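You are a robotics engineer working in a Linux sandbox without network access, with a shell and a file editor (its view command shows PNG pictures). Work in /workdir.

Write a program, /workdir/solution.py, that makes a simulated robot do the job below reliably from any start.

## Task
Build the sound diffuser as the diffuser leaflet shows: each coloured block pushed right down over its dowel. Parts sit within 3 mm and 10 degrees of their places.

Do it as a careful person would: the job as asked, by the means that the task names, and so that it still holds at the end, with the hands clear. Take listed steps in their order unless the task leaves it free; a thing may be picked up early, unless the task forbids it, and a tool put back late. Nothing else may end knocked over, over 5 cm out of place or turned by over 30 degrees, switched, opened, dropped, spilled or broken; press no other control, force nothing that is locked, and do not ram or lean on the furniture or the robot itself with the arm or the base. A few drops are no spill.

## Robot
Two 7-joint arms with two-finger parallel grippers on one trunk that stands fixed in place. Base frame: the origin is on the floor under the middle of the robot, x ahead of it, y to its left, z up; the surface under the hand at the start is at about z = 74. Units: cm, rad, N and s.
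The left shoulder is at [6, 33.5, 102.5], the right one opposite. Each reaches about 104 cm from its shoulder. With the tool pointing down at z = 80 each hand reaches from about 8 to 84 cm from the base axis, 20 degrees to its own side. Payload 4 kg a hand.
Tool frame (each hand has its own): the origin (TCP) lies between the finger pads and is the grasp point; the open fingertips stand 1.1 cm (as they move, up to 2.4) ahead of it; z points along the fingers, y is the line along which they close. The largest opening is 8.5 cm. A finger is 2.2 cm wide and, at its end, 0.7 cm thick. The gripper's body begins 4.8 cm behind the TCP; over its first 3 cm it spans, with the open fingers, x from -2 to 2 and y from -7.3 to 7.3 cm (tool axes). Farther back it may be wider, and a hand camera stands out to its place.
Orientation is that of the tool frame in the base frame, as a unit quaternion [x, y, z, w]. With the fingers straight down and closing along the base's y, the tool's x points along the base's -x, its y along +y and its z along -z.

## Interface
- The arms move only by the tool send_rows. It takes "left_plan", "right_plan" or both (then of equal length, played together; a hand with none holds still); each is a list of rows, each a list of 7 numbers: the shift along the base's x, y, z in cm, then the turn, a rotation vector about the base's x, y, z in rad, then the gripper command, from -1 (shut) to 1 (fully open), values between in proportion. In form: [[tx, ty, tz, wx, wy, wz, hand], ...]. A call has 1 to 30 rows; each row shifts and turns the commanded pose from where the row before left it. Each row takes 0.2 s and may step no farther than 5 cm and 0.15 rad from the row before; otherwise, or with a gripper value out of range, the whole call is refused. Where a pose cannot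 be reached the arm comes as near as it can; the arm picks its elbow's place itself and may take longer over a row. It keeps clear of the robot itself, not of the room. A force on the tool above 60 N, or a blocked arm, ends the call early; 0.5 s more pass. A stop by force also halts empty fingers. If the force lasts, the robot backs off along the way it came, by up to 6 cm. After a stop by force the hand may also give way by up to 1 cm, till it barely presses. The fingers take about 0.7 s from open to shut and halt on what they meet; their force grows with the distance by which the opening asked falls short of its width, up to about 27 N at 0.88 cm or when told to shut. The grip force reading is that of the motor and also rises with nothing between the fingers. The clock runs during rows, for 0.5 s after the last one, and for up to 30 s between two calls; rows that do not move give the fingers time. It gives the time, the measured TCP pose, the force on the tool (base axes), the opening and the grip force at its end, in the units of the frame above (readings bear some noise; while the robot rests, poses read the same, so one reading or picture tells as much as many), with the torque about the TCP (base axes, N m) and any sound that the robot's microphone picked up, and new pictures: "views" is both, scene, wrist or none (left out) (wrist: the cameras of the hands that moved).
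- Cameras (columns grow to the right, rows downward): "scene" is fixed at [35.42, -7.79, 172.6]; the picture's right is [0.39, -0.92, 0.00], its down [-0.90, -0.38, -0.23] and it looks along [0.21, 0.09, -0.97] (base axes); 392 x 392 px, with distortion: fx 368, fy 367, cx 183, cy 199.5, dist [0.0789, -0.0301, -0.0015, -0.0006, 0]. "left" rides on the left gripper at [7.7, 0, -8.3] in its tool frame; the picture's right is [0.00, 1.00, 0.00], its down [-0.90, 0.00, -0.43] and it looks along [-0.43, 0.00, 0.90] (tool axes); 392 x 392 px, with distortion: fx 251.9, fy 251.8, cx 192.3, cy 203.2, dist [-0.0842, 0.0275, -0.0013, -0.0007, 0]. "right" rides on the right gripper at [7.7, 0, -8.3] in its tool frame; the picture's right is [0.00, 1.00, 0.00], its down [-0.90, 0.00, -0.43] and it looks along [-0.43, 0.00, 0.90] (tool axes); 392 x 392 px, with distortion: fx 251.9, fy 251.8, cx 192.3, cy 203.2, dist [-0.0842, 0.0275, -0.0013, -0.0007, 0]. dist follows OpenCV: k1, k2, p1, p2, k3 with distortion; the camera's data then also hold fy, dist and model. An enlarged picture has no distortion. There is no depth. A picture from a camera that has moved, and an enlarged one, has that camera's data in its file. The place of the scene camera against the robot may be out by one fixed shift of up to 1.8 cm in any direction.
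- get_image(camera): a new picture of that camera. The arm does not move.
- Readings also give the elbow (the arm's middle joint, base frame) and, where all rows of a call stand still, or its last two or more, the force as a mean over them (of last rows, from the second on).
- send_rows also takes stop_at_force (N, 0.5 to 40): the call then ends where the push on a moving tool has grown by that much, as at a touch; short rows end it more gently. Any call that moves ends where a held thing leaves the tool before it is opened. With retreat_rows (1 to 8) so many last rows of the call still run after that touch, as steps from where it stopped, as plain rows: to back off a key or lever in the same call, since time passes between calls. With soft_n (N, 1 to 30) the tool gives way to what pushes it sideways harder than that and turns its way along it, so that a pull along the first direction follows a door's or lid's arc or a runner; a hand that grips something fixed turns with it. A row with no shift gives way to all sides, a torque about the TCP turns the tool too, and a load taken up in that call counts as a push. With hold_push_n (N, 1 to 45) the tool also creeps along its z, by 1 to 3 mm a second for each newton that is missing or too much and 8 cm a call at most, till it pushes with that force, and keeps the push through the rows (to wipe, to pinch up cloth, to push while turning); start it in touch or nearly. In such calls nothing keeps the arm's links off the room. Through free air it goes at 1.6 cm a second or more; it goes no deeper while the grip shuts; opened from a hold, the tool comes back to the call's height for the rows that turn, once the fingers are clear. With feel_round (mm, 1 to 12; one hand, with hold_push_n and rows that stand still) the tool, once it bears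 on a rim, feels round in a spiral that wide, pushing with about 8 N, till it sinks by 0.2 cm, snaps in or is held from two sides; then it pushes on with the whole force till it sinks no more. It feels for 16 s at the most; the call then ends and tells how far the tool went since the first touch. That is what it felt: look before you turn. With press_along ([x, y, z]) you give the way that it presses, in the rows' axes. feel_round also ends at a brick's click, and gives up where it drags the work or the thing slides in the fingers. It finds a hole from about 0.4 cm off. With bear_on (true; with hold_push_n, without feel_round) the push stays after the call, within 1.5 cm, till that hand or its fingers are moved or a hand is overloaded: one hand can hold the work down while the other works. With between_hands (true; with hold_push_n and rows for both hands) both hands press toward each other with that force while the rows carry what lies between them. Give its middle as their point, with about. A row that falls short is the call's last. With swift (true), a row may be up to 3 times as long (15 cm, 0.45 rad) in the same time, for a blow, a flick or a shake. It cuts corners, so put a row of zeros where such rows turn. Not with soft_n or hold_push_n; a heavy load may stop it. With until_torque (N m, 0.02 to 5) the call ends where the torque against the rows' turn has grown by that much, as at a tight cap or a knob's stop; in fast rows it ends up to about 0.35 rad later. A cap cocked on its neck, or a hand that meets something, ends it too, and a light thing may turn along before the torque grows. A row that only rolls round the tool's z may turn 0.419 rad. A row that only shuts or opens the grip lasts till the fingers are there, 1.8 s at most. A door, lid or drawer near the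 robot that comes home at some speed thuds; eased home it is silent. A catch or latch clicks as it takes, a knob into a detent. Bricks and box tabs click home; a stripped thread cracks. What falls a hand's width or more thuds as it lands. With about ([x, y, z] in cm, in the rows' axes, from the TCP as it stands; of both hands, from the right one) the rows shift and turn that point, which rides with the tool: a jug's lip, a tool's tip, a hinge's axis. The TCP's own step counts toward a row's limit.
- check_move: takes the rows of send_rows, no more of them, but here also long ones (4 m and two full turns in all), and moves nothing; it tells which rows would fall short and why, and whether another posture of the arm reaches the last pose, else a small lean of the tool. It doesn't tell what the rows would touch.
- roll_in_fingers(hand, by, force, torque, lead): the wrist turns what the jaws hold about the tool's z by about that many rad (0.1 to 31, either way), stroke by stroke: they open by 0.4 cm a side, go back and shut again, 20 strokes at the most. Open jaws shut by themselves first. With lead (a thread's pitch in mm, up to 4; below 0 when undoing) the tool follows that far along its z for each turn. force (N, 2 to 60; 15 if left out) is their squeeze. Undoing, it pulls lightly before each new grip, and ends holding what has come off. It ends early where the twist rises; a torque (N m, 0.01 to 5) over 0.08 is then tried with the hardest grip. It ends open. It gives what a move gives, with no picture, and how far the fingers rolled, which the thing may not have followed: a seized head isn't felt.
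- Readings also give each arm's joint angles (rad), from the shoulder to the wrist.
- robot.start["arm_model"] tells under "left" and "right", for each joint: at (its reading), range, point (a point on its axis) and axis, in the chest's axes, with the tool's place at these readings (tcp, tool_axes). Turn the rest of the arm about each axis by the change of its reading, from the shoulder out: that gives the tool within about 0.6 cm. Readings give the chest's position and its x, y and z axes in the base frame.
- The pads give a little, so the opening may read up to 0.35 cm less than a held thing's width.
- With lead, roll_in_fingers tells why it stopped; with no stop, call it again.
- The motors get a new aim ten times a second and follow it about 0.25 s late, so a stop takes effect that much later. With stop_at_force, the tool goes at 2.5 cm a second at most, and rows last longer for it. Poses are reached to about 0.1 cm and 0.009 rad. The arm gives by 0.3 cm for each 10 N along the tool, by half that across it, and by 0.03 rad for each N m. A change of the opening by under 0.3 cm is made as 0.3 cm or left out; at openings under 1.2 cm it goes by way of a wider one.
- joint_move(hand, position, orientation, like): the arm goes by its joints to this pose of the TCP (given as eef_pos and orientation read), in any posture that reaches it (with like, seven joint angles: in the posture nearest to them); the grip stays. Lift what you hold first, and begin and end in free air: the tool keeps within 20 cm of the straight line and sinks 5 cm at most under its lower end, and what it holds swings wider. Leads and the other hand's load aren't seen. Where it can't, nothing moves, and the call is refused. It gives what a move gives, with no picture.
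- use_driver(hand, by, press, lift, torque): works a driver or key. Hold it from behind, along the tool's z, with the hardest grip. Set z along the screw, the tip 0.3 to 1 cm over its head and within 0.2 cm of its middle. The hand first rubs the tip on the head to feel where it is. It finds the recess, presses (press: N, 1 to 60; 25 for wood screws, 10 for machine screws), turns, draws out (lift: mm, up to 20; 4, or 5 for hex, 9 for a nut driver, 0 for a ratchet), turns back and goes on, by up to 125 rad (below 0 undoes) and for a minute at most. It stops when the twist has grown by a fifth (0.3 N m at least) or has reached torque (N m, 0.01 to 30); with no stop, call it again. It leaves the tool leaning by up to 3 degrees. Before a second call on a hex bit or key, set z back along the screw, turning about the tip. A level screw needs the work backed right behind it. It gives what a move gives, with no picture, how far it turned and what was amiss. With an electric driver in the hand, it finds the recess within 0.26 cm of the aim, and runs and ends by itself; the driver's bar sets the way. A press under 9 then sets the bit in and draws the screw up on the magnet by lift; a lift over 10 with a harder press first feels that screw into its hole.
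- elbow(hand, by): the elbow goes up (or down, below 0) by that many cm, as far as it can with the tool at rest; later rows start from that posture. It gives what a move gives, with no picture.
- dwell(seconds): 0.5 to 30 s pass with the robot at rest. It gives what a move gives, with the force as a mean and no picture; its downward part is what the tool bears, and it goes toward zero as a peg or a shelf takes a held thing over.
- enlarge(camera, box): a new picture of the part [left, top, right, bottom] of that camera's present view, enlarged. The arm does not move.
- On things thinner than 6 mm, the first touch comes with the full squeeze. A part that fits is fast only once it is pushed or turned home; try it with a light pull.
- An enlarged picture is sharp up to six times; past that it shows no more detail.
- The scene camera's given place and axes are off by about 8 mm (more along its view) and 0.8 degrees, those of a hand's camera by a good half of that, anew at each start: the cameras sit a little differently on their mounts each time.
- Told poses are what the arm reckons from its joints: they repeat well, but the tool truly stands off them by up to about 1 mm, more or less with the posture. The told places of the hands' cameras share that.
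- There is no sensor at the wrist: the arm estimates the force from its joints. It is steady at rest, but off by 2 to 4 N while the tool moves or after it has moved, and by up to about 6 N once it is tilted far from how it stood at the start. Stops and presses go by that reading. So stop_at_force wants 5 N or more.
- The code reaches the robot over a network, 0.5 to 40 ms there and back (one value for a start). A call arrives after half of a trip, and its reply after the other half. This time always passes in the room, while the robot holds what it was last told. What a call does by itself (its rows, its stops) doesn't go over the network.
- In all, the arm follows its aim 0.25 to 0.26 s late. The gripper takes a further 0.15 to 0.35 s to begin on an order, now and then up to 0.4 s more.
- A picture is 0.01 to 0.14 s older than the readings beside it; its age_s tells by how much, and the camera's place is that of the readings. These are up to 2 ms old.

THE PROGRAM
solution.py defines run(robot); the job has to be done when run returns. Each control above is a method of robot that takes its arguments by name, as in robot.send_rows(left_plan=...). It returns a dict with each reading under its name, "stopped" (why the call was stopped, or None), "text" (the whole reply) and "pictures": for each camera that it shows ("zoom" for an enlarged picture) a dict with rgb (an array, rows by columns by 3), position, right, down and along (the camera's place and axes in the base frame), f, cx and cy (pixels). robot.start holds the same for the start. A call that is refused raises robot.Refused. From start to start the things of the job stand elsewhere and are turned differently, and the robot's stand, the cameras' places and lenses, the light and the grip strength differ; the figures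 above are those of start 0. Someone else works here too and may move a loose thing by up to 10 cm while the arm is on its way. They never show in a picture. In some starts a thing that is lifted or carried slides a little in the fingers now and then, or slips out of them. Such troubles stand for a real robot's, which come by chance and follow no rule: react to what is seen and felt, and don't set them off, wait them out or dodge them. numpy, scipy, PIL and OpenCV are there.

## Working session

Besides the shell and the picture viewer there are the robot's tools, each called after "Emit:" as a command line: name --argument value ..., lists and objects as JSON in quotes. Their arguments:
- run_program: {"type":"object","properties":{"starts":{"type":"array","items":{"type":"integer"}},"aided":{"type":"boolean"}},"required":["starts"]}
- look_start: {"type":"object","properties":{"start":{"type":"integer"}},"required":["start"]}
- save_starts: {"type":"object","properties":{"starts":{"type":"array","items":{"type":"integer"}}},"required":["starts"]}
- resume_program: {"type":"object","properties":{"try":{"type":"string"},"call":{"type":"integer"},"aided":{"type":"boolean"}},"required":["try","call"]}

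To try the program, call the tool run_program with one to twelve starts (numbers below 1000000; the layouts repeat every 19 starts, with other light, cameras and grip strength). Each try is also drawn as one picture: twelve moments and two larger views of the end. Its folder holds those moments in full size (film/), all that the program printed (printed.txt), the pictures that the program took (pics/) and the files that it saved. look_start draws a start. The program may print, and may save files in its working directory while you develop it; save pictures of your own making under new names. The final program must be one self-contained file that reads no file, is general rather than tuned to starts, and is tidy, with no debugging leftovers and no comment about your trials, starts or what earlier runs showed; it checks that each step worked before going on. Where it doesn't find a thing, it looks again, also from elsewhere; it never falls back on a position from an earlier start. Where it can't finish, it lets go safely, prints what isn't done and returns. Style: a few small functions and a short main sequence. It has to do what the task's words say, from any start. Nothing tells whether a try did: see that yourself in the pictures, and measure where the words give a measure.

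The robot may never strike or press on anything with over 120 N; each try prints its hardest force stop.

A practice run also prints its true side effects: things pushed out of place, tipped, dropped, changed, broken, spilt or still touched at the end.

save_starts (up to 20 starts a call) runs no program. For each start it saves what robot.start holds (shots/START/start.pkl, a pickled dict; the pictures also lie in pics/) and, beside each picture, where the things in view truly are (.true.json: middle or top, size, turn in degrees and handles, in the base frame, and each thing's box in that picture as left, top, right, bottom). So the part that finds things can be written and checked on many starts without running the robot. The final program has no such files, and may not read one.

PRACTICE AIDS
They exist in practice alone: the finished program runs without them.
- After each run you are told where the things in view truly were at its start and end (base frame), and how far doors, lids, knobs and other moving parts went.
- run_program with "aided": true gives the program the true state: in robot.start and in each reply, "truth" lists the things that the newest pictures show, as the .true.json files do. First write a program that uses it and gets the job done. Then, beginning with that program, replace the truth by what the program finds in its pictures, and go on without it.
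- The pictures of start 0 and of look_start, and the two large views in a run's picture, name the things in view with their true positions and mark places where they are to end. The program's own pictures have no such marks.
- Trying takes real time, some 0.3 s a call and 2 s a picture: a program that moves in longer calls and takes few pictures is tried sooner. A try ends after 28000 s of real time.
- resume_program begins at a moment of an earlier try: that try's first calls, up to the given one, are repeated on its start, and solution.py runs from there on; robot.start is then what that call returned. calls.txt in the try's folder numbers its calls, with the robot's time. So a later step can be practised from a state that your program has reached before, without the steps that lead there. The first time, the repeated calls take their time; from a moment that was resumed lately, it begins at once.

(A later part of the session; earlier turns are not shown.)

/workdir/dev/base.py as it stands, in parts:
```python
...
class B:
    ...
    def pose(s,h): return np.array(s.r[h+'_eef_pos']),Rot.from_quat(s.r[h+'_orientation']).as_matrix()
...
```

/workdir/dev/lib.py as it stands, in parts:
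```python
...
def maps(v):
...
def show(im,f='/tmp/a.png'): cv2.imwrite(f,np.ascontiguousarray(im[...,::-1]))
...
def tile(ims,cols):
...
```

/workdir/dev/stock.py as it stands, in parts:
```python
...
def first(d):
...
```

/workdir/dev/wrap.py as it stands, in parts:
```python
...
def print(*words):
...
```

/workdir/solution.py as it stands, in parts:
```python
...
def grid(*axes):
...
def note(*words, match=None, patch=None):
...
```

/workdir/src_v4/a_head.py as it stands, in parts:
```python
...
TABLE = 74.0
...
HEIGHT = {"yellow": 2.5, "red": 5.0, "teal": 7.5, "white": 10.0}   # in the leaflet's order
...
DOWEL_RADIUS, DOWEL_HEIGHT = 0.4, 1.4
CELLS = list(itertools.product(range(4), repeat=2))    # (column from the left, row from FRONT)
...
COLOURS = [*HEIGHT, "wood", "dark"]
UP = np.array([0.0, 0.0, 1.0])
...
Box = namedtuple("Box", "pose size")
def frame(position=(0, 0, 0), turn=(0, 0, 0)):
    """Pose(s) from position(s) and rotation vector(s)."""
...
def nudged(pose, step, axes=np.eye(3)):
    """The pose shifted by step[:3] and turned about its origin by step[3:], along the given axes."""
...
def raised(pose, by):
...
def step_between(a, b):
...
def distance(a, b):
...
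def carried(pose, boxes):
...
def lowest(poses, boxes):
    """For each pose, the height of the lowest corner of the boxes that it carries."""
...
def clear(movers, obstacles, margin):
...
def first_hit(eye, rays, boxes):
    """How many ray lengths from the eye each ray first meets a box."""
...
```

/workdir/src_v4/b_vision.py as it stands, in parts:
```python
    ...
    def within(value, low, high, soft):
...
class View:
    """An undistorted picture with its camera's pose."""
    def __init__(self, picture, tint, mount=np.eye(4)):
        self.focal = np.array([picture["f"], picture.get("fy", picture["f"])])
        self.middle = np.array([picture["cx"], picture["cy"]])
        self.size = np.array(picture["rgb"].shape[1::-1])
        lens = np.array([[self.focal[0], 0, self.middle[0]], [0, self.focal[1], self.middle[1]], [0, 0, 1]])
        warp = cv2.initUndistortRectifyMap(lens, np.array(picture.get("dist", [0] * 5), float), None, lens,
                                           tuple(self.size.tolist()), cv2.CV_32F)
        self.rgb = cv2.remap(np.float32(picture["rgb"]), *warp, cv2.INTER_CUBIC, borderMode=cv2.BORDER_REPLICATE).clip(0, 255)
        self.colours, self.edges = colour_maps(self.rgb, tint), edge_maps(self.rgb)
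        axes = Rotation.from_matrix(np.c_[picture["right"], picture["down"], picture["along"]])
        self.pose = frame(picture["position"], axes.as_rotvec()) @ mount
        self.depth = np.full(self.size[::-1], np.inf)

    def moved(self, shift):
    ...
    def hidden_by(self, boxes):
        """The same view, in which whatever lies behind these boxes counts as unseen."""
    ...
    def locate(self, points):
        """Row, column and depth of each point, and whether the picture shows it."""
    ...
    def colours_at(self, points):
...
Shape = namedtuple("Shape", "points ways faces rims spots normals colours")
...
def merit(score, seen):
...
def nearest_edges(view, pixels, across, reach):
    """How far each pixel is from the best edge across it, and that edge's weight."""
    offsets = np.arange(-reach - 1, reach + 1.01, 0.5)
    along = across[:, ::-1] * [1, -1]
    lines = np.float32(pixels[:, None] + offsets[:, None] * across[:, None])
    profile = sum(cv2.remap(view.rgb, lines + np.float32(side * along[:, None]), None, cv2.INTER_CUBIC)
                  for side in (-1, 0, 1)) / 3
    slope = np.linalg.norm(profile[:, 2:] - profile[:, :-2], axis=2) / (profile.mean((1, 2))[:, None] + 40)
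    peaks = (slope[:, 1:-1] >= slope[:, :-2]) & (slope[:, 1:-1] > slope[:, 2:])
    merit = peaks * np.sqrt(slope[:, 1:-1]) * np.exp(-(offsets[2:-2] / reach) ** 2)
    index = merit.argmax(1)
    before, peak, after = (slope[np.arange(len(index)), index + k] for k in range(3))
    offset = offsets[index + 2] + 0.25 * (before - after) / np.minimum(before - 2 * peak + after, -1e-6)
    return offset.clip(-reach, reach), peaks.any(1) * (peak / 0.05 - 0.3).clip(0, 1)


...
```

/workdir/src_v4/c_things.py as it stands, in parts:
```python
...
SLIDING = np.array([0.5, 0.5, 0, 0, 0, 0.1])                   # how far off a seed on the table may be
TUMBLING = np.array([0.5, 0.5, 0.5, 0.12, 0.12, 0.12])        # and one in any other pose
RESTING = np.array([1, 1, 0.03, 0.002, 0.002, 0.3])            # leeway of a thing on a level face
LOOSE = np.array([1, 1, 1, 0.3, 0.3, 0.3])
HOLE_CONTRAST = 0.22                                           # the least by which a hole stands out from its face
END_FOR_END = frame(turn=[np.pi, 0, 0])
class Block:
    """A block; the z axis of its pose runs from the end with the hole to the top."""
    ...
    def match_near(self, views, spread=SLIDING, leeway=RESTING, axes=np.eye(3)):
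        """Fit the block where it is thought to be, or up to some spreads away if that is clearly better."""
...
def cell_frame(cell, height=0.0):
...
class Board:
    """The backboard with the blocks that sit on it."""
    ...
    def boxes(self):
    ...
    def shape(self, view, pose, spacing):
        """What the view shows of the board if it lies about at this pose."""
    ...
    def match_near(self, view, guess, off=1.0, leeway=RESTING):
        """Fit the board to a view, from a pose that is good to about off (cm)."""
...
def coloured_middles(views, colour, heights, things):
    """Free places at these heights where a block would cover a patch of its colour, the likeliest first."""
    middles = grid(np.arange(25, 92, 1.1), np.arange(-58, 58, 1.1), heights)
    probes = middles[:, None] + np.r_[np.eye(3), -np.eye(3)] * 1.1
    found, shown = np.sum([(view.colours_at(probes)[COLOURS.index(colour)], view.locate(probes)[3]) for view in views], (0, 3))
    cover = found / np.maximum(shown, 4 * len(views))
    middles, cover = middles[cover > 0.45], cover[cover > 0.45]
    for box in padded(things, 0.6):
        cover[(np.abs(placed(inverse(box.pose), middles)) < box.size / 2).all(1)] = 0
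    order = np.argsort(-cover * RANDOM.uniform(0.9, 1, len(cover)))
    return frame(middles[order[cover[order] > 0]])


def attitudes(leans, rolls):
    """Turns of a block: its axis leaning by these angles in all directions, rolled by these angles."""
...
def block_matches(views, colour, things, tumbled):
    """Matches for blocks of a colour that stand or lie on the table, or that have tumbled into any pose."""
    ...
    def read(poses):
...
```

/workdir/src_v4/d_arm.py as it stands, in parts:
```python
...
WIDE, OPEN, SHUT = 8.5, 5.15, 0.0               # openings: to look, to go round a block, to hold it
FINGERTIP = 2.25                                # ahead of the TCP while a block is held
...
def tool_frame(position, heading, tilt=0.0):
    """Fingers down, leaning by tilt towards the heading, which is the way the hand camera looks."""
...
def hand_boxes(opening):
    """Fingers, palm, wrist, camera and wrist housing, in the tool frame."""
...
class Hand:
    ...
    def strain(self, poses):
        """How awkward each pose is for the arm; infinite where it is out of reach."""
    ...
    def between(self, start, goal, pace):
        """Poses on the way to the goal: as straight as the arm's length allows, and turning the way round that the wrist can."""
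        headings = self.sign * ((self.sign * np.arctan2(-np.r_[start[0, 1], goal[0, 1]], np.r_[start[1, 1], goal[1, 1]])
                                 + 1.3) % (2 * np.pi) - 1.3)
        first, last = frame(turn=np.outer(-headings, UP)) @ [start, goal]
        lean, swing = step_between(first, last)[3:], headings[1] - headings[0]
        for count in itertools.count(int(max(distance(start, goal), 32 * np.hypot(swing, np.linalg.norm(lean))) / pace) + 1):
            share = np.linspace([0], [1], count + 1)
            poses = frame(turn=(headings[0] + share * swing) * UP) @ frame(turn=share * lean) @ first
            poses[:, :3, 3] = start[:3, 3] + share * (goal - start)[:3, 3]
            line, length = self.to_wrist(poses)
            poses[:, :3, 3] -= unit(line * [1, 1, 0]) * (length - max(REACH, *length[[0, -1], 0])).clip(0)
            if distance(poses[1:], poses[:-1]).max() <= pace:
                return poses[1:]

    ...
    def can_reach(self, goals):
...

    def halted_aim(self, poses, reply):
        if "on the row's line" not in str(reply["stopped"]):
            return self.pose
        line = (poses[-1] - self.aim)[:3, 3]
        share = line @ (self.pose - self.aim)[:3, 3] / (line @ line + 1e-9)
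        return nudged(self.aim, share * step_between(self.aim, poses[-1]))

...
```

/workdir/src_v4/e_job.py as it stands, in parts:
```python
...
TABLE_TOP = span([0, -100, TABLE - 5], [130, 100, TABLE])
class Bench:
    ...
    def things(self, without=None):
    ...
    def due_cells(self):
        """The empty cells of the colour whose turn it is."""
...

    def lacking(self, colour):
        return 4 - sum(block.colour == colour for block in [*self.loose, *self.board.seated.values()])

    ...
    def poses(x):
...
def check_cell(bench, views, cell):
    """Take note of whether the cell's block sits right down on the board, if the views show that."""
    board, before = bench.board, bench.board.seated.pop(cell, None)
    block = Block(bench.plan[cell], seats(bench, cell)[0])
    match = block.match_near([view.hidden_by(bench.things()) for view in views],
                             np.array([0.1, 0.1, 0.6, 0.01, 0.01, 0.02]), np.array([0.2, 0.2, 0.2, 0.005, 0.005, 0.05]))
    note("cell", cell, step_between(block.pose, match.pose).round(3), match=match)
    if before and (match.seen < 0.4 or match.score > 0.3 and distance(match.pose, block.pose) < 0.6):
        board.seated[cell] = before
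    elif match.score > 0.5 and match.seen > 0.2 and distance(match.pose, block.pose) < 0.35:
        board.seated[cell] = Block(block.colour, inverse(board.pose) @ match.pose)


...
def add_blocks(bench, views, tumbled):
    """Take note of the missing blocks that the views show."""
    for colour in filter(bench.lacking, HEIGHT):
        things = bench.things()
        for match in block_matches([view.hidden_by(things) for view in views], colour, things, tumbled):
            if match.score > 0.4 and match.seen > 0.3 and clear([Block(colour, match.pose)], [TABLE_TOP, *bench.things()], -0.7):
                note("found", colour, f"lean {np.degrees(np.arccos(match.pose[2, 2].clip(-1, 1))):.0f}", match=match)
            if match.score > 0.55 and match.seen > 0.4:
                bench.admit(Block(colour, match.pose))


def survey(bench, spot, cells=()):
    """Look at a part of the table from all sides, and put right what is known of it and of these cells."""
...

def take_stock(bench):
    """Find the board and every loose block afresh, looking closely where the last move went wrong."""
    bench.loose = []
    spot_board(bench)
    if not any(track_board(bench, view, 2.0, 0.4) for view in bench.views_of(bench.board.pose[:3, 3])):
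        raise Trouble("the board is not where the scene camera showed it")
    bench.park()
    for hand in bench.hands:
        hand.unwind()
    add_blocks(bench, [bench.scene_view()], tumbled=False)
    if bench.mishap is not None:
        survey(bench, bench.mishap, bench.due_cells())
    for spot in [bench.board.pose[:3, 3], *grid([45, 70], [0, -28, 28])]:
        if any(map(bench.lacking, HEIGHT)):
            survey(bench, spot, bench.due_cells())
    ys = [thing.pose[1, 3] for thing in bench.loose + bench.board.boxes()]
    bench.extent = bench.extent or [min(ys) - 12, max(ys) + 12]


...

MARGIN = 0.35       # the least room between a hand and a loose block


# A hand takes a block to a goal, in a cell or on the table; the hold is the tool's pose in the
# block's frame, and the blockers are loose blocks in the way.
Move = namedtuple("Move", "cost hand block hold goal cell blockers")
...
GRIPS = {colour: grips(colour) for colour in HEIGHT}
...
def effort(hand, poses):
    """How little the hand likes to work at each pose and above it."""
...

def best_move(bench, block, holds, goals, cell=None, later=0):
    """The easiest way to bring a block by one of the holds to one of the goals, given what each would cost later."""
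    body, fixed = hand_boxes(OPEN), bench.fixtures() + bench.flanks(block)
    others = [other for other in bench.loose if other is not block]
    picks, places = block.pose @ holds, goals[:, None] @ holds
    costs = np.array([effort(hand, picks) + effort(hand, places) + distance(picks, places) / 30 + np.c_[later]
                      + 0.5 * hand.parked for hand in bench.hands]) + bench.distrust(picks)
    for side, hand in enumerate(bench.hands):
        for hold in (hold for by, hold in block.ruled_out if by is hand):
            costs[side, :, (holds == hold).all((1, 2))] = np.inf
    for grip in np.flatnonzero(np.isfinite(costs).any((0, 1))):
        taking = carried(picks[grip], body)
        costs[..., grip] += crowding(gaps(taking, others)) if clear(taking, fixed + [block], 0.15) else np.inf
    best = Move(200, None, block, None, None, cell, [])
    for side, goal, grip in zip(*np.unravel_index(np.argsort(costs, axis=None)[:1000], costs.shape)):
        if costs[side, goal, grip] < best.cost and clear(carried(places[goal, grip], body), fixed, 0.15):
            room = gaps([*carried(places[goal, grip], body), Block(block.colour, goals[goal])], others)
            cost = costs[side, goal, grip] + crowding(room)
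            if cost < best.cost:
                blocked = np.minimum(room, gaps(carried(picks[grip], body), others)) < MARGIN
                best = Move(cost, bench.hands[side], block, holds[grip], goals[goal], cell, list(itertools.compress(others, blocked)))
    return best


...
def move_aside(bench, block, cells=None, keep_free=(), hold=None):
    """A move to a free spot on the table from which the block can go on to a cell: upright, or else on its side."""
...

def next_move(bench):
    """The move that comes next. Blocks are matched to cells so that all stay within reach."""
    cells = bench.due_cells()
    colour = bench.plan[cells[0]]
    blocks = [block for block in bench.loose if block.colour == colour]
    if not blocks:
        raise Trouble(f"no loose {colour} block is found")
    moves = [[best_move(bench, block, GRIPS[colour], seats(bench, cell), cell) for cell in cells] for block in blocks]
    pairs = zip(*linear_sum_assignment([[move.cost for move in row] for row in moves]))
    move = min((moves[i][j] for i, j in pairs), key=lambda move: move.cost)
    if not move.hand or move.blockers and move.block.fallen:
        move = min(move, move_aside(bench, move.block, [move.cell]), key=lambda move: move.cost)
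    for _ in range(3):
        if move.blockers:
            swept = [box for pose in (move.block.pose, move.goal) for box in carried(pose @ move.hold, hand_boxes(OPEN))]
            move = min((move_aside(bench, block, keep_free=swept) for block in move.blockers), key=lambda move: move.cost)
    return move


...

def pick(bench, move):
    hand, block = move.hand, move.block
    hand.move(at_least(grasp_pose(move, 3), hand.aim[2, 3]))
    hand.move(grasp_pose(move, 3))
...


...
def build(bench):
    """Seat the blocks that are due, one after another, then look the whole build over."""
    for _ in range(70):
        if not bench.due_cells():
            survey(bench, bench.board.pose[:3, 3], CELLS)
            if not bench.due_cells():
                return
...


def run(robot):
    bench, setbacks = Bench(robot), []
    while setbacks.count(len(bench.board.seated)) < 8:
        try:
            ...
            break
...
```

```bash
cd /workdir && python - <<'E'
import re
p='src/b_vision.py'; s=open(p).read()
old="""        self.depth = np.full(self.size[::-1], np.inf)
"""
new="""        pictured = ((0 <= np.dstack(warp)) & (np.dstack(warp) <= self.size - 1)).all(2)
        self.depth = np.where(pictured, np.inf, -1.0)       # how far each pixel sees
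"""
assert old in s; open(p,'w').write(s.replace(old,new))
E
cat > dev/t8.py <<'E'
exec(open('/workdir/dev/lib.py').read())
def one(d):
    s=pickle.load(open(d+'/stock.pkl','rb'))
    v=View(s['pic'],s['tint']).moved(s['shift']).hidden_by([b for p in s['hands'] for b in carried(p,hand_boxes(WIDE))])
    bd=Board(); bd.pose=s['board']; things=[Box(*x) for x in s['stand']]+bd.boxes(); out=d[-11:]
    for c in HEIGHT:
        got=[]
        for m in block_matches([v.hidden_by(things)],c,things,False):
            k=Block(c,m.pose)
            if m.seen>0.4 and m.score>0.35 and clear([k],[TABLE_TOP,*things,*[g[0] for g in got]],-0.7): got.append((k,m))
        things+=[g[0] for g in got[:4] if g[1].score>0.55]
        out+=f" | {c[0]} {min(g[1].score for g in got[:4]):.2f} n{len(got[:4])}"+''.join(f" +{m.score:.2f}/{m.seen:.1f}@{m.pose[:2,3].round()}d{distance(m.pose,bd.pose):.0f}" for k,m in got[4:6])
    return out
from multiprocessing import Pool
for o in Pool(2).imap(one,sorted(glob.glob('/workdir/runs/01[6-9]_start*'))): print(o)
E
export OMP_NUM_THREADS=1 OPENBLAS_NUM_THREADS=1; time python dev/t8.py
```

```text
016_start21 | y 0.76 n4 | r 0.85 n4 | t 0.89 n4 | w 0.70 n4 +0.53/0.8@[85. 56.]d67 +0.43/1.0@[86. 46.]d59
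016_start24 | y 0.73 n4 | r 0.78 n4 | t 0.87 n4 | w 0.66 n4 +0.53/1.0@[85. 57.]d61 +0.44/1.0@[86. 47.]d52
016_start26 | y 0.76 n4 | r 0.83 n4 | t 0.87 n4 | w 0.76 n4
016_start27 | y 0.82 n4 | r 0.77 n4 | t 0.80 n4 | w 0.75 n4 +0.58/0.6@[90. 57.]d70 +0.46/0.5@[ 24. -54.]d59
016_start28 | y 0.79 n4 | r 0.81 n4 | t 0.80 n4 | w 0.76 n4 +0.50/0.8@[ 85. -57.]d78
016_start29 | y 0.77 n4 | r 0.79 n4 | t 0.83 n4 | w 0.72 n4 +0.47/1.0@[85. 49.]d53 +0.46/0.8@[85. 55.]d60
016_start30 | y 0.77 n4 | r 0.84 n4 | t 0.88 n4 | w 0.77 n4
016_start31 | y 0.85 n4 | r 0.83 n4 | t 0.87 n4 | w 0.73 n4
016_start32 | y 0.76 n4 | r 0.81 n4 | t 0.87 n4 | w 0.69 n4 +0.61/0.6@[85. 57.]d65 +0.38/0.9@[85. 46.]d55
016_start33 | y 0.81 n4 | r 0.81 n4 | t 0.86 n4 | w 0.69 n4 +0.66/0.8@[74. 24.]d29 +0.47/0.8@[90. 46.]d56
017_start20 | y 0.76 n4 | r 0.82 n4 | t 0.85 n4 | w 0.81 n4
017_start22 | y 0.78 n4 | r 0.80 n4 | t 0.85 n4 | w 0.65 n4 +0.36/0.9@[ 24. -17.]d45
017_start23 | y 0.77 n4 | r 0.77 n4 | t 0.80 n4 | w 0.67 n4 +0.46/0.6@[86. 49.]d53 +0.35/0.5@[91. 48.]d55
017_start34 | y 0.81 n4 | r 0.86 n4 | t 0.83 n4 | w 0.81 n4 +0.54/0.6@[ 24. -22.]d40 +0.52/1.0@[90. 60.]d66
017_start35 | y 0.79 n4 | r 0.84 n4 | t 0.79 n4 | w 0.79 n4
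017_start36 | y 0.81 n4 | r 0.75 n4 | t 0.88 n4 | w 0.72 n4
017_start37 | y 0.81 n2 | r 0.84 n4 +0.41/0.9@[58. 10.]d14 | t 0.65 n4 +0.38/0.8@[68. 28.]d30 | w 0.75 n4 +0.44/1.0@[85. 51.]d57 +0.41/1.0@[85. 58.]d64
017_start38 | y 0.82 n4 | r 0.78 n4 | t 0.86 n4 | w 0.74 n4 +0.52/0.6@[88. 46.]d52
018_start22 | y 0.77 n4 | r 0.81 n4 | t 0.85 n4 | w 0.65 n4 +0.36/1.0@[ 24. -17.]d45
018_start23 | y 0.77 n4 | r 0.77 n4 | t 0.80 n4 | w 0.64 n4 +0.47/0.6@[86. 49.]d54
018_start36 | y 0.80 n4 | r 0.75 n4 | t 0.88 n4 | w 0.72 n4
018_start39 | y 0.71 n4 | r 0.80 n4 | t 0.84 n4 | w 0.75 n4
018_start40 | y 0.79 n4 | r 0.82 n4 | t 0.84 n4 | w 0.70 n4 +0.55/0.7@[85. 57.]d68 +0.39/1.0@[86. 47.]d60
018_start41 | y 0.77 n4 | r 0.83 n4 | t 0.87 n4 | w 0.53 n4 +0.45/0.6@[ 24. -40.]d53
018_start42 | y 0.75 n4 | r 0.79 n4 | t 0.86 n4 | w 0.78 n4 +0.44/1.0@[85. 55.]d59 +0.41/1.0@[86. 47.]d52
018_start43 | y 0.79 n4 | r 0.83 n4 | t 0.84 n4 | w 0.76 n4 +0.40/0.6@[54. 44.]d51
018_start44 | y 0.80 n4 | r 0.80 n4 | t 0.87 n4 | w 0.78 n4 +0.44/1.0@[88. 45.]d52 +0.43/0.9@[85. 58.]d63
018_start45 | y 0.83 n4 | r 0.83 n4 | t 0.88 n4 | w 0.79 n4
019_start23 | y 0.77 n4 | r 0.78 n4 | t 0.80 n4 | w 0.65 n4 +0.47/0.6@[86. 49.]d54
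019_start46 | y 0.78 n4 | r 0.80 n4 | t 0.83 n4 | w 0.65 n4 +0.50/0.5@[90. 45.]d61 +0.36/1.0@[ 24. -19.]d32
019_start47 | y 0.78 n4 | r 0.84 n4 | t 0.88 n4 | w 0.76 n4 +0.42/0.8@[85. 59.]d64
019_start48 | y 0.79 n4 | r 0.77 n4 | t 0.80 n4 | w 0.69 n4
019_start49 | y 0.71 n4 | r 0.79 n4 | t 0.87 n4 | w 0.71 n4 +0.54/1.0@[85. 58.]d68 +0.48/1.0@[85. 43.]d55
019_start50 | y 0.83 n4 | r 0.83 n4 | t 0.89 n4 | w 0.68 n4 +0.67/0.6@[85. 54.]d71 +0.42/0.7@[85. 46.]d64
019_start51 | y 0.78 n4 | r 0.78 n4 | t 0.86 n4 | w 0.77 n4 +0.50/0.7@[ 74. -19.]d21
019_start52 | y 0.83 n4 | r 0.82 n4 | t 0.87 n4 | w 0.65 n4
019_start53 | y 0.77 n4 | r 0.80 n4 | t 0.85 n4 | w 0.75 n4 +0.59/0.6@[ 24. -21.]d39 +0.47/1.0@[91. 58.]d65
019_start54 | y 0.76 n4 | r 0.80 n4 | t 0.85 n4 | w 0.75 n4 +0.55/0.7@[88. 47.]d54
real	0m56.807s
user	1m49.052s
sys	0m1.739s
```

```bash
cd /workdir && python - <<'E'
def sub(p,old,new):
    s=open(p).read(); assert s.count(old)==1,(p,old,s.count(old)); open(p,'w').write(s.replace(old,new))
c,e='src/c_things.py','src/e_job.py'
sub(c,"np.arange(25, 92, 1.1)","np.arange(28, 92, 1.1)")
sub(e,'''            if match.score > 0.4 and match.seen > 0.3 and clear([Block(colour, match.pose)], [TABLE_TOP, *bench.things()], -0.7):
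                note("found", colour, f"lean {np.degrees(np.arccos(match.pose[2, 2].clip(-1, 1))):.0f}", match=match)
            if match.score > 0.55 and match.seen > 0.4:
''','''            note("found", colour, f"lean {np.degrees(np.arccos(match.pose[2, 2].clip(-1, 1))):.0f}", match=match) if match.score > 0.4 and match.seen > 0.3 and clear([Block(colour, match.pose)], [TABLE_TOP, *bench.things()], -0.7) else None
            remote = max(distance(match.pose, bench.board.pose) - 40, 0)
            if match.score > 0.55 + remote / 100 and match.seen > 0.4:
''')
sub(e,'''    """Take note of the missing blocks that the views show."""''','''    """Take note of the missing blocks that the views show. Far from the board it takes a better match."""''')
sub(e,'''    def lacking(self, colour):''','''    def due_blocks(self):
        return [block for cell in self.due_cells()[:1] for block in self.loose if block.colour == self.plan[cell]]

    def lacking(self, colour):''')
sub(e,'''def take_stock(bench):''','''def search_table(bench):
    """Survey one part of the table after another for as long as a block is missing."""
    for spot in [bench.board.pose[:3, 3], *grid([45, 70], [0, -28, 28])]:
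        if any(map(bench.lacking, HEIGHT)):
            survey(bench, spot, bench.due_cells())


def take_stock(bench):''')
sub(e,'''        survey(bench, bench.mishap, bench.due_cells())
    for spot in [bench.board.pose[:3, 3], *grid([45, 70], [0, -28, 28])]:
        if any(map(bench.lacking, HEIGHT)):
            survey(bench, spot, bench.due_cells())
''','''        survey(bench, bench.mishap, bench.due_cells())
    search_table(bench)
''')
sub(e,'''    cells = bench.due_cells()
    colour = bench.plan[cells[0]]
    blocks = [block for block in bench.loose if block.colour == colour]
''','''    cells, blocks = bench.due_cells(), bench.due_blocks()
    colour = bench.plan[cells[0]]
''')
sub(e,'''    for _ in range(70):
        if not bench.due_cells():''','''    for _ in range(70):
        if not bench.due_blocks():
            search_table(bench)
        if not bench.due_cells():''')
E
cat > dev/final.py <<'E'
import glob,re,sys
text=''.join(open(f).read() for f in sorted(glob.glob('/workdir/src/[a-z]_*.py')))
text=''.join(l for l in text.splitlines(True) if not re.match(r'\s*note\(',l))
assert 'note(' not in text
open(sys.argv[1] if len(sys.argv)>1 else '/workdir/solution.py','w').write(text)
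E
python dev/final.py /tmp/final.py; awk 'length>120{print FILENAME":"FNR": "length": "$0}' /tmp/final.py | cut -d: -f2- ; python -m pyflakes /tmp/final.py 2>&1 | head; wc -l /tmp/final.py
```

```text
128: 128:     i, j = np.nonzero(distance(a[:, None], b) - np.linalg.norm(half_a, axis=1)[:, None] - np.linalg.norm(half_b, axis=1) < most)
184: 129:         within(warmth, 0.26, 9, 0.1) * within(red, 0.06, 0.42, 0.06) * within(blue, -0.65, 0, 0.1) * within(light, -1.3, 9, 0.2),
209: 126:         self.rgb = cv2.remap(np.float32(picture["rgb"]), *warp, cv2.INTER_CUBIC, borderMode=cv2.BORDER_REPLICATE).clip(0, 255)
374: 132:     """A row for each edge point in view: the offset of the picture's edge, its weight, and its change at the neighbouring poses."""
466: 128:     return Shape(points, ways, np.tile(UP, (10, 2, 1)), np.zeros(10, int), np.zeros((0, 3)), np.zeros((0, 3)), np.zeros(0, int))
487: 121:         return [] if self.pose is None else [Box(self.pose @ cell_frame(cell, DOWEL_HEIGHT / 2), size) for cell in CELLS]
498: 123:         edge, spot = (first_hit(eye, points - eye, self.seated.values()) > 0.995 for points in (shape.points, shape.spots))
532: 127:     found, shown = np.sum([(view.colours_at(probes)[COLOURS.index(colour)], view.locate(probes)[3]) for view in views], (0, 3))
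554: 130:         kinds.append((np.arange(76, 91, 1.2), attitudes(np.radians([0, 18, 36, 54, 72, 90]), quarter[::2]), TUMBLING, LOOSE, 160))
690: 129:         """Poses on the way to the goal: as straight as the arm's length allows, and turning the way round that the wrist can."""
695: 125:         for count in itertools.count(int(max(distance(start, goal), 32 * np.hypot(swing, np.linalg.norm(lean))) / pace) + 1):
719: 125:             self.aim = self.halted_aim(part, reply) if halted else nudged(part[-1], 0.15 * step_between(part[-1], self.pose))
778: 123:             if self.strain(pose) < 3.5 and clear(carried(pose, hand_boxes(WIDE)), obstacles, 2) and self.can_reach([pose]):
912: 131:         errors = [step_between(camera @ mount @ sight, pose) / [0.05, 0.05, 0.07, 0.004, 0.004, 0.002] for camera, sight in sights]
1043: 121:     """Tool poses on a block, in its frame: on either end, the fingertips just under 2 cm deep, and across its middle."""
1046: 124:     tops = np.array([tool_frame(height * UP, quarter * np.pi / 2, tilt) @ frame((1.05 - abs(np.sin(tilt)) - FINGERTIP) * UP)
1066: 122:     cost[fit] = hand.strain(poses) + hand.strain(raised(poses, 12)) + (lean[fit] / 0.35) ** 2 + 10 * poses[:, 2, 1] ** 2 \
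1095: 134:                 best = Move(cost, bench.hands[side], block, holds[grip], goals[goal], cell, list(itertools.compress(others, blocked)))
1106: 136:     costs = [effort(hand, starts[:, None] @ GRIPS[colour]) + effort(hand, ends[:, None] @ GRIPS[colour]).min(0) for hand in bench.hands]
1141: 121:             swept = [box for pose in (move.block.pose, move.goal) for box in carried(pose @ move.hold, hand_boxes(OPEN))]
1142: 122:             move = min((move_aside(bench, block, keep_free=swept) for block in move.blockers), key=lambda move: move.cost)
1182: 123:             for side, tool in zip(*np.unravel_index(np.argsort(costs, axis=None)[:np.isfinite(costs).sum()], costs.shape)):
1252: 141:     match = held.match_near([view], np.array([0.7, 0.08, 0.6, 0, 0.12, 0]), np.array([0.2, 0.2, 0.1, 0.005, 0.03, 0.005]), hand.pose[:3, :3])
python3.13: No module named pyflakes
1407 /tmp/final.py
```

```bash
cd /workdir && python - <<'E'
def sub(p,old,new):
    s=open(p).read(); assert s.count(old)==1,(p,old,s.count(old)); open(p,'w').write(s.replace(old,new))
a,b,c,d,e=['src/'+n for n in ('a_head.py','b_vision.py','c_things.py','d_arm.py','e_job.py')]
sub(a,'''    i, j = np.nonzero(distance(a[:, None], b) - np.linalg.norm(half_a, axis=1)[:, None] - np.linalg.norm(half_b, axis=1) < most)
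''','''    radii = np.linalg.norm(half_a, axis=1)[:, None] + np.linalg.norm(half_b, axis=1)
    i, j = np.nonzero(distance(a[:, None], b) - radii < most)
''')
sub(b,'''within(red, 0.06, 0.42, 0.06) * within(blue, -0.65, 0, 0.1) * within(light, -1.3, 9, 0.2),''','''within(red, 0.06, 0.42, 0.06)
        * within(blue, -0.65, 0, 0.1) * within(light, -1.3, 9, 0.2),''')
sub(b,'''        self.rgb = cv2.remap(np.float32(picture["rgb"]), *warp, cv2.INTER_CUBIC, borderMode=cv2.BORDER_REPLICATE).clip(0, 255)
''','''        rgb = np.float32(picture["rgb"])
        self.rgb = cv2.remap(rgb, *warp, cv2.INTER_CUBIC, borderMode=cv2.BORDER_REPLICATE).clip(0, 255)
''')
sub(b,'''"""A row for each edge point in view: the offset of the picture's edge, its weight, and its change at the neighbouring poses."""''','''"""A row for each edge point in view: the edge's offset, its weight, and its change at the neighbouring poses."""''')
sub(c,'''    return Shape(points, ways, np.tile(UP, (10, 2, 1)), np.zeros(10, int), np.zeros((0, 3)), np.zeros((0, 3)), np.zeros(0, int))
''','''    return Shape(points, ways, faces=np.tile(UP, (10, 2, 1)), rims=np.zeros(10, int),
                 spots=np.zeros((0, 3)), normals=np.zeros((0, 3)), colours=np.zeros(0, int))
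''')
sub(c,'''        return [] if self.pose is None else [Box(self.pose @ cell_frame(cell, DOWEL_HEIGHT / 2), size) for cell in CELLS]
''','''        dowels = [Box(cell_frame(cell, DOWEL_HEIGHT / 2), size) for cell in CELLS]
        return [] if self.pose is None else carried(self.pose, dowels)
''')
sub(c,'''        edge, spot = (first_hit(eye, points - eye, self.seated.values()) > 0.995 for points in (shape.points, shape.spots))
''','''        edge, spot = (first_hit(eye, points - eye, self.seated.values()) > 0.995
                      for points in (shape.points, shape.spots))
''')
sub(c,'''    found, shown = np.sum([(view.colours_at(probes)[COLOURS.index(colour)], view.locate(probes)[3]) for view in views], (0, 3))
''','''    found = sum(view.colours_at(probes)[COLOURS.index(colour)].sum(1) for view in views)
    shown = sum(view.locate(probes)[3].sum(1) for view in views)
''')
sub(c,'''        kinds.append((np.arange(76, 91, 1.2), attitudes(np.radians([0, 18, 36, 54, 72, 90]), quarter[::2]), TUMBLING, LOOSE, 160))
''','''        leans = np.radians([0, 18, 36, 54, 72, 90])
        kinds.append((np.arange(76, 91, 1.2), attitudes(leans, quarter[::2]), TUMBLING, LOOSE, 160))
''')
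sub(d,'''"""Poses on the way to the goal: as straight as the arm's length allows, and turning the way round that the wrist can."""''','''"""Poses on the way to the goal, as straight as the reach allows, turning the way that the wrist can."""''')
sub(d,'''        headings = self.sign * ((self.sign * np.arctan2(-np.r_[start[0, 1], goal[0, 1]], np.r_[start[1, 1], goal[1, 1]])
                                 + 1.3) % (2 * np.pi) - 1.3)
''','''        headings = np.array([np.arctan2(-pose[0, 1], pose[1, 1]) for pose in (start, goal)])
        headings = self.sign * ((self.sign * headings + 1.3) % (2 * np.pi) - 1.3)
''')
sub(d,'''        for count in itertools.count(int(max(distance(start, goal), 32 * np.hypot(swing, np.linalg.norm(lean))) / pace) + 1):
''','''        way = max(distance(start, goal), 32 * np.hypot(swing, np.linalg.norm(lean)))
        for count in itertools.count(int(way / pace) + 1):
''')
sub(d,'''            self.aim = self.halted_aim(part, reply) if halted else nudged(part[-1], 0.15 * step_between(part[-1], self.pose))
''','''            settled = nudged(part[-1], 0.15 * step_between(part[-1], self.pose))
            self.aim = self.halted_aim(part, reply) if halted else settled
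''')
sub(d,'''            if self.strain(pose) < 3.5 and clear(carried(pose, hand_boxes(WIDE)), obstacles, 2) and self.can_reach([pose]):
''','''            free = clear(carried(pose, hand_boxes(WIDE)), obstacles, 2)
            if free and self.strain(pose) < 3.5 and self.can_reach([pose]):
''')
sub(d,'''    def halted_aim(self, poses, reply):
''','''    def halted_aim(self, poses, reply):
        """The commanded pose after a call that ended early."""
''')
sub(e,'''        errors = [step_between(camera @ mount @ sight, pose) / [0.05, 0.05, 0.07, 0.004, 0.004, 0.002] for camera, sight in sights]
        return np.r_[np.ravel(errors), x[:3] / 0.4, x[3:6] / 0.008]
''','''        errors = np.array([step_between(camera @ mount @ sight, pose) for camera, sight in sights])
        return np.r_[np.ravel(errors / [0.05, 0.05, 0.07, 0.004, 0.004, 0.002]), x[:3] / 0.4, x[3:6] / 0.008]
''')
sub(e,'''"""Tool poses on a block, in its frame: on either end, the fingertips just under 2 cm deep, and across its middle."""''','''"""Tool poses on a block, in its frame: on either end, the fingertips about 2 cm deep, and across its middle."""''')
sub(e,'''    tops = np.array([tool_frame(height * UP, quarter * np.pi / 2, tilt) @ frame((1.05 - abs(np.sin(tilt)) - FINGERTIP) * UP)
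''','''    tops = np.array([tool_frame(height * UP, quarter * np.pi / 2, tilt)
                     @ frame((1.05 - abs(np.sin(tilt)) - FINGERTIP) * UP)
''')
sub(e,'''    cost[fit] = hand.strain(poses) + hand.strain(raised(poses, 12)) + (lean[fit] / 0.35) ** 2 + 10 * poses[:, 2, 1] ** 2 \\
        + np.where(lowest(poses, hand_boxes(OPEN)) > TABLE + 0.15, 0, np.inf)
''','''    strain = hand.strain(poses) + hand.strain(raised(poses, 12))
    slant = (lean[fit] / 0.35) ** 2 + 10 * poses[:, 2, 1] ** 2
    cost[fit] = np.where(lowest(poses, hand_boxes(OPEN)) > TABLE + 0.15, strain + slant, np.inf)
''')
sub(e,'''                best = Move(cost, bench.hands[side], block, holds[grip], goals[goal], cell, list(itertools.compress(others, blocked)))
''','''                blockers = list(itertools.compress(others, blocked))
                best = Move(cost, bench.hands[side], block, holds[grip], goals[goal], cell, blockers)
''')
sub(e,'''    costs = [effort(hand, starts[:, None] @ GRIPS[colour]) + effort(hand, ends[:, None] @ GRIPS[colour]).min(0) for hand in bench.hands]
''','''    picks, places = starts[:, None] @ GRIPS[colour], ends[:, None] @ GRIPS[colour]
    costs = [effort(hand, picks) + effort(hand, places).min(0) for hand in bench.hands]
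''')
sub(e,'''        move = min(move, move_aside(bench, move.block, [move.cell]), key=lambda move: move.cost)
''','''        move = cheapest([move, move_aside(bench, move.block, [move.cell])])
''')
sub(e,'''    move = min((moves[i][j] for i, j in pairs), key=lambda move: move.cost)
''','''    move = cheapest(moves[i][j] for i, j in pairs)
''')
sub(e,'''            swept = [box for pose in (move.block.pose, move.goal) for box in carried(pose @ move.hold, hand_boxes(OPEN))]
            move = min((move_aside(bench, block, keep_free=swept) for block in move.blockers), key=lambda move: move.cost)
''','''            body = carried(move.hold, hand_boxes(OPEN))
            swept = carried(move.block.pose, body) + carried(move.goal, body)
            move = cheapest(move_aside(bench, block, keep_free=swept) for block in move.blockers)
''')
sub(e,'''def next_move(bench):''','''def cheapest(moves):
    return min(moves, key=lambda move: move.cost)


def next_move(bench):''')
sub(e,'''            for side, tool in zip(*np.unravel_index(np.argsort(costs, axis=None)[:np.isfinite(costs).sum()], costs.shape)):
''','''            for side, tool in by_cost(costs):
''')
sub(e,'''    for side, goal, grip in zip(*np.unravel_index(np.argsort(costs, axis=None)[:1000], costs.shape)):
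''','''    for side, goal, grip in by_cost(costs)[:1000]:
''')
sub(e,'''def best_move(bench''','''def by_cost(costs):
    """The indices of the finite costs, the least first."""
    finite = np.isfinite(costs)
    return np.argwhere(finite)[np.argsort(costs[finite])]


def best_move(bench''')
sub(e,'''    match = held.match_near([view], np.array([0.7, 0.08, 0.6, 0, 0.12, 0]), np.array([0.2, 0.2, 0.1, 0.005, 0.03, 0.005]), hand.pose[:3, :3])
''','''    spread, leeway = np.array([[0.7, 0.08, 0.6, 0, 0.12, 0], [0.2, 0.2, 0.1, 0.005, 0.03, 0.005]])
    match = held.match_near([view], spread, leeway, hand.pose[:3, :3])
''')
sub(e,'''    match = block.match_near([view.hidden_by(bench.things()) for view in views],
                             np.array([0.1, 0.1, 0.6, 0.01, 0.01, 0.02]), np.array([0.2, 0.2, 0.2, 0.005, 0.005, 0.05]))
''','''    spread, leeway = np.array([[0.1, 0.1, 0.6, 0.01, 0.01, 0.02], [0.2, 0.2, 0.2, 0.005, 0.005, 0.05]])
    match = block.match_near([view.hidden_by(bench.things()) for view in views], spread, leeway)
''')
sub(e,'''MARGIN = 0.35       # the least room between a hand and a loose block


''','''MARGIN = 0.35       # the least room between a hand and a loose block

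''')
sub(e,'''def pick(bench, move):
''','''def pick(bench, move):
    """Go down round the block, shut the fingers and check that they hold it."""
''')
sub(e,'''def run(robot):
''','''def run(robot):
    """Build the diffuser; after a setback, take stock and go on, unless eight of them bring no progress."""
''')
sub(c,'''RESTING = np.array([1, 1, 0.03, 0.002, 0.002, 0.3])            # leeway of a thing on a level face
LOOSE = np.array([1, 1, 1, 0.3, 0.3, 0.3])
''','''RESTING = np.array([1, 1, 0.03, 0.002, 0.002, 0.3])            # leeway of a thing on a level face
LOOSE = np.array([1, 1, 1, 0.3, 0.3, 0.3])                     # and of one in any other pose
''')
sub(c,"0.12, 0.12, 0.12])        # and","0.12, 0.12, 0.12])         # and")
sub(b,'''    merit = peaks * np.sqrt(slope[:, 1:-1]) * np.exp(-(offsets[2:-2] / reach) ** 2)
    index = merit.argmax(1)
''','''    index = (peaks * np.sqrt(slope[:, 1:-1]) * np.exp(-(offsets[2:-2] / reach) ** 2)).argmax(1)
''')
E
python dev/final.py /tmp/final.py; awk 'length>120{print FNR": "length": "$0}' /tmp/final.py; cd /tmp && python -c "import final"; cd /workdir; export OMP_NUM_THREADS=1 OPENBLAS_NUM_THREADS=1; python dev/t8.py | cut -c1-130 | head -40; cat dev/t7.py
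```

```text
016_start21 | y 0.76 n4 | r 0.84 n4 | t 0.89 n4 | w 0.70 n4 +0.54/0.8@[85. 57.]d68 +0.43/1.0@[86. 46.]d59
016_start24 | y 0.73 n4 | r 0.78 n4 | t 0.87 n4 | w 0.65 n4 +0.53/1.0@[85. 57.]d61 +0.45/1.0@[86. 47.]d51
016_start26 | y 0.76 n4 | r 0.83 n4 | t 0.88 n4 | w 0.76 n4
016_start27 | y 0.82 n4 | r 0.75 n4 | t 0.80 n4 | w 0.75 n4 +0.56/0.6@[90. 57.]d70 +0.37/1.0@[90. 49.]d64
016_start28 | y 0.79 n4 | r 0.81 n4 | t 0.80 n4 | w 0.76 n4 +0.50/0.8@[ 85. -57.]d78
016_start29 | y 0.76 n4 | r 0.79 n4 | t 0.83 n4 | w 0.72 n4 +0.45/1.0@[85. 49.]d53 +0.43/0.8@[89. 58.]d63
016_start30 | y 0.78 n4 | r 0.84 n4 | t 0.88 n4 | w 0.77 n4
016_start31 | y 0.85 n4 | r 0.83 n4 | t 0.87 n4 | w 0.73 n4
016_start32 | y 0.76 n4 | r 0.82 n4 | t 0.87 n4 | w 0.69 n4 +0.53/0.7@[85. 55.]d63 +0.43/0.9@[88. 45.]d56
016_start33 | y 0.81 n4 | r 0.81 n4 | t 0.86 n4 | w 0.65 n4 +0.62/0.7@[90. 53.]d62 +0.47/0.8@[90. 46.]d56
017_start20 | y 0.76 n4 | r 0.82 n4 | t 0.85 n4 | w 0.80 n4
017_start22 | y 0.77 n4 | r 0.81 n4 | t 0.85 n4 | w 0.65 n4
017_start23 | y 0.77 n4 | r 0.78 n4 | t 0.81 n4 | w 0.67 n4 +0.48/0.6@[86. 50.]d54 +0.41/0.7@[93. 49.]d56
017_start34 | y 0.81 n4 | r 0.86 n4 | t 0.83 n4 | w 0.81 n4 +0.51/1.0@[90. 60.]d67 +0.35/1.0@[90. 52.]d60
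017_start35 | y 0.79 n4 | r 0.84 n4 | t 0.78 n4 | w 0.79 n4
017_start36 | y 0.81 n4 | r 0.75 n4 | t 0.88 n4 | w 0.72 n4
017_start37 | y 0.80 n2 | r 0.84 n4 +0.40/0.9@[58. 10.]d14 | t 0.66 n4 +0.39/1.0@[68. 28.]d30 | w 0.76 n4 +0.44/1.0@[85. 51.]d57 +
017_start38 | y 0.81 n4 +0.38/0.4@[53. 45.]d50 | r 0.77 n4 | t 0.86 n4 | w 0.74 n4 +0.52/0.6@[88. 46.]d52
018_start22 | y 0.78 n4 | r 0.80 n4 | t 0.85 n4 | w 0.65 n4
018_start23 | y 0.77 n4 | r 0.77 n4 | t 0.80 n4 | w 0.64 n4 +0.48/0.6@[86. 50.]d54 +0.41/0.7@[92. 49.]d56
018_start36 | y 0.81 n4 | r 0.75 n4 | t 0.88 n4 | w 0.72 n4
018_start39 | y 0.71 n4 | r 0.80 n4 | t 0.84 n4 | w 0.75 n4
018_start40 | y 0.79 n4 | r 0.82 n4 | t 0.84 n4 | w 0.70 n4 +0.55/0.8@[85. 57.]d67 +0.40/0.8@[91. 59.]d72
018_start41 | y 0.77 n4 | r 0.83 n4 | t 0.87 n4 | w 0.54 n4
018_start42 | y 0.75 n4 | r 0.79 n4 | t 0.86 n4 | w 0.78 n4 +0.46/0.9@[85. 57.]d62 +0.40/1.0@[86. 47.]d52
018_start43 | y 0.79 n4 | r 0.83 n4 | t 0.84 n4 | w 0.76 n4
018_start44 | y 0.80 n4 | r 0.80 n4 | t 0.87 n4 | w 0.78 n4 +0.44/1.0@[88. 45.]d52 +0.39/1.0@[86. 56.]d61
018_start45 | y 0.83 n4 | r 0.83 n4 | t 0.88 n4 | w 0.79 n4
019_start23 | y 0.77 n4 | r 0.77 n4 | t 0.81 n4 | w 0.65 n4 +0.47/0.6@[86. 49.]d54 +0.40/0.7@[92. 49.]d56
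019_start46 | y 0.78 n4 | r 0.80 n4 | t 0.84 n4 | w 0.65 n4 +0.53/0.6@[93. 47.]d64
019_start47 | y 0.78 n4 | r 0.84 n4 | t 0.88 n4 | w 0.73 n4 +0.42/0.8@[85. 58.]d64
019_start48 | y 0.79 n4 | r 0.77 n4 | t 0.80 n4 | w 0.69 n4
019_start49 | y 0.71 n4 | r 0.79 n4 | t 0.87 n4 | w 0.71 n4 +0.54/1.0@[85. 58.]d68 +0.50/1.0@[85. 43.]d54
019_start50 | y 0.83 n4 | r 0.83 n4 | t 0.89 n4 | w 0.68 n4 +0.67/0.6@[85. 54.]d71 +0.47/1.0@[85. 44.]d62
019_start51 | y 0.78 n4 | r 0.79 n4 | t 0.86 n4 | w 0.77 n4 +0.50/0.7@[ 74. -19.]d21
019_start52 | y 0.83 n4 | r 0.82 n4 | t 0.87 n4 | w 0.65 n4
019_start53 | y 0.77 n4 | r 0.80 n4 | t 0.85 n4 | w 0.75 n4 +0.46/1.0@[91. 57.]d65
019_start54 | y 0.76 n4 | r 0.77 n4 | t 0.85 n4 | w 0.75 n4 +0.54/0.7@[88. 47.]d54
# a fallen block near its own place, the lower colours seated: does the planner get it home?
exec(open('/workdir/dev/lib.py').read())
tot={}
for s in map(int,sys.argv[1:]):
    rng=np.random.default_rng(s)
    r=R(); r.start=pickle.load(open(f'/workdir/shots/{s%19}/start.pkl','rb')); b=Bench(r)
    d,b.plan,_=read_plan(View(r.start['pictures']['scene'],b.tint)); b.stand=stand_boxes(d); all_=[]
    for t in truth_of(s%19):
        if 'board' in t['name']: b.board.pose=frame([*t['centre'][:2],75.2],np.radians(t['yaw'])*UP)
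        elif 'block' in t['name']: c=t['name'].split()[0]; all_.append((c,frame([*t['centre'][:2],74+HEIGHT[c]/2],np.radians(t['yaw'])*UP)))
    for h in b.hands: h.aim=h.home; h.can_reach=lambda g:True
    ys=[q[1][1,3] for q in all_]; b.extent=[min(ys)-12,max(ys)+12]
    for k,(c,p0) in [q for q in enumerate(all_) if q[1][0] in ('white','teal')]*2:
        b.board.seated={cell:Block(b.plan[cell],cell_frame(cell,HEIGHT[b.plan[cell]]/2)) for cell in CELLS if HEIGHT[b.plan[cell]]<HEIGHT[c]}
        b.loose=[Block(*q) for j,q in enumerate(all_) if j!=k and (HEIGHT[q[0]]>HEIGHT[c])]
        kind=rng.random()<0.85 or c=='white'
        for _ in range(200):
            p=frame([*(p0[:2,3]+rng.normal(size=2)*4),74+(2 if kind else HEIGHT[c]/2)],rng.uniform(0,6.3)*UP)@frame(turn=[0,np.pi/2 if kind else np.pi,0])
            if clear([Block(c,p)],b.things(),0): break
        b.loose.append(Block(c,p)); n=0; out=[]; err=None
        try:
            while n<9:
                m=next_move(b); n+=1
                if not m.hand or m.blockers:
                    t0=time.time(); h,P=plan_drag(b,m.block)
                    if not h: raise Trouble('no shove')
                    w=(P[-1]-P[0])[:3,3]; m.block.pose=frame(w)@m.block.pose; out.append(f'shove{w[:2].round()}{time.time()-t0:.0f}s'); continue
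                b.loose.remove(m.block); out.append(m.block.colour[0]+('S' if m.cell else 'u' if m.goal[2,2]>.9 else 'l'))
                if m.cell: break
                b.loose.append(Block(m.block.colour,m.goal))
            else: err='loop'
        except Trouble as e: err=str(e)
        tot.setdefault(c,[]).append(n if not err else 99)
        if err or any('shove' in o for o in out):
            blk=Block(c,p); picks=p@GRIPS[c]; ef=np.min([effort(h,picks) for h in b.hands],0); ok=np.flatnonzero(np.isfinite(ef)); body=hand_boxes(OPEN)
            print(s,c,p[:2,3].round(),'axis',p[:2,2].round(1),err,out,'reach',len(ok),'stand-ok',sum(clear(carried(picks[g],body),padded(b.stand,.5),.15) for g in ok),'board-ok',sum(clear(carried(picks[g],body),b.board.boxes(),.15) for g in ok),flush=True)
for c in tot: print(c,np.unique(tot[c],return_counts=True))
```

```bash
cd /workdir && cat > dev/dec.py <<'E'
exec(open('/workdir/dev/lib.py').read())
ims=[]
for d in ('runs/017_start37','runs/018_start41'):
    s=pickle.load(open(d+'/stock.pkl','rb'))
    v=View(s['pic'],s['tint']); ims.append(maps(v)); print([p[:3,3].round() for p in s['hands']])
show(np.vstack(ims))
E
python dev/dec.py; head -50 runs/017_start37/notes.txt | cut -c1-150 | grep -v "found\|calibrate"; cat runs/017_start37/printed.txt
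```

```text
[array([ 36.,  42., 103.]), array([ 36., -42., 103.])]
[array([ 36.,  42., 103.]), array([ 36., -42., 103.])]
   5    5.6 plan 1.0 rtwywyrttrywywtr [ 85.8 -12.2  88.4]
   8    5.6 scene board s0.90 v1.00 at [63.97 -1.53 75.85] -93.2 | d [-1.03  0.77  0.55] tilt0
  20   23.5 mount [0.2324, -0.003, -0.1865, -0.0019, 0.002, 0.0003] 1.1 0.33
  33   40.6 mount [0.5183, 0.1557, -0.4675, 0.0023, 0.0017, -0.0003] 1.3 0.44
  37   44.9 scene board s0.89 v1.00 at [65.13 -2.24 75.22] -94.1 | d [ 0.13  0.06 -0.08] tilt0
  40   52.6 board [ 0.085 -0.102 -0.001] s0.91 v1.00 at [65.19 -2.22 75.19] -94.1 | d [ 0.19  0.08 -0.11] tilt0
  56   77.6 cell (0, 3) [-0.116 -0.033 -0.086  0.     0.     0.009] s0.02 v0.95 at [72.47  3.49 76.36] -93.6 | t [  7.07 -11.71  -1.34] tilt0
  56   77.6 cell (1, 1) [-0.075 -0.038  0.003  0.    -0.    -0.014] s0.00 v1.00 at [63.88 -0.08 76.45] -94.9 | r [  5.18 -13.78  -0.05] tilt0
  56   77.6 cell (2, 2) [-0.109 -0.007 -0.027  0.    -0.    -0.006] s0.00 v0.97 at [67.71 -4.51 76.42] -94.5 | t [-2.19 12.39 -1.28] tilt0
  56   77.6 cell (3, 0) [-0.035  0.156 -0.082 -0.     0.    -0.01 ] s0.02 v0.98 at [59.16 -7.91 76.37] -94.7 | r [10.86 -2.21 -0.13] tilt0
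  69   99.3 cell (0, 3) [0.025 0.007 0.024 0.    0.    0.001] s0.02 v0.24 at [72.61  3.53 76.47] -94.1 | t [  7.21 -11.67  -1.23] tilt0
  69   99.3 cell (1, 1) [-0.127  0.029 -0.07  -0.    -0.     0.002] s0.02 v0.67 at [63.83 -0.01 76.38] -94.0 | r [  5.13 -13.71  -0.12] tilt0
  69   99.3 cell (2, 2) [-0.085 -0.105 -0.092  0.    -0.     0.002] s0.02 v0.55 at [67.74 -4.61 76.36] -94.0 | t [-2.16 12.29 -1.34] tilt0
  69   99.3 cell (3, 0) [-0.054  0.075 -0.035 -0.    -0.     0.002] s0.02 v0.85 at [59.14 -7.99 76.41] -94.0 | r [10.84 -2.29 -0.09] tilt0
  69   99.3 recheck red [ 0.11 -0.27  0.01] s0.90 v1.00 at [48.48 -5.76 76.49] 9.4 | r [ 0.18 -0.06 -0.01] tilt0
  82  121.3 cell (0, 3) [0. 0. 0. 0. 0. 0.] s0.00 v0.00 at [72.59  3.52 76.45] -94.1 | t [  7.19 -11.68  -1.25] tilt0
  82  121.3 cell (1, 1) [0. 0. 0. 0. 0. 0.] s0.00 v0.00 at [63.96 -0.04 76.45] -94.1 | r [  5.26 -13.74  -0.05] tilt0
  82  121.3 cell (2, 2) [ 0.002  0.098  0.062 -0.    -0.    -0.002] s0.02 v0.14 at [67.82 -4.41 76.51] -94.3 | t [-2.08 12.49 -1.19] tilt0
  82  121.3 cell (3, 0) [ 0.016  0.062  0.031 -0.    -0.     0.013] s0.02 v0.40 at [59.21 -8.01 76.48] -93.4 | r [10.91 -2.31 -0.02] tilt0
  82  121.3 recheck yellow [ 0.07 -0.02  0.02] s0.90 v1.00 at [ 51.35 -21.42  75.26] 83.7 | y [0.15 0.08 0.06] tilt0
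628s the diffuser is built
done 628.1 cpu 71 calls 377
```

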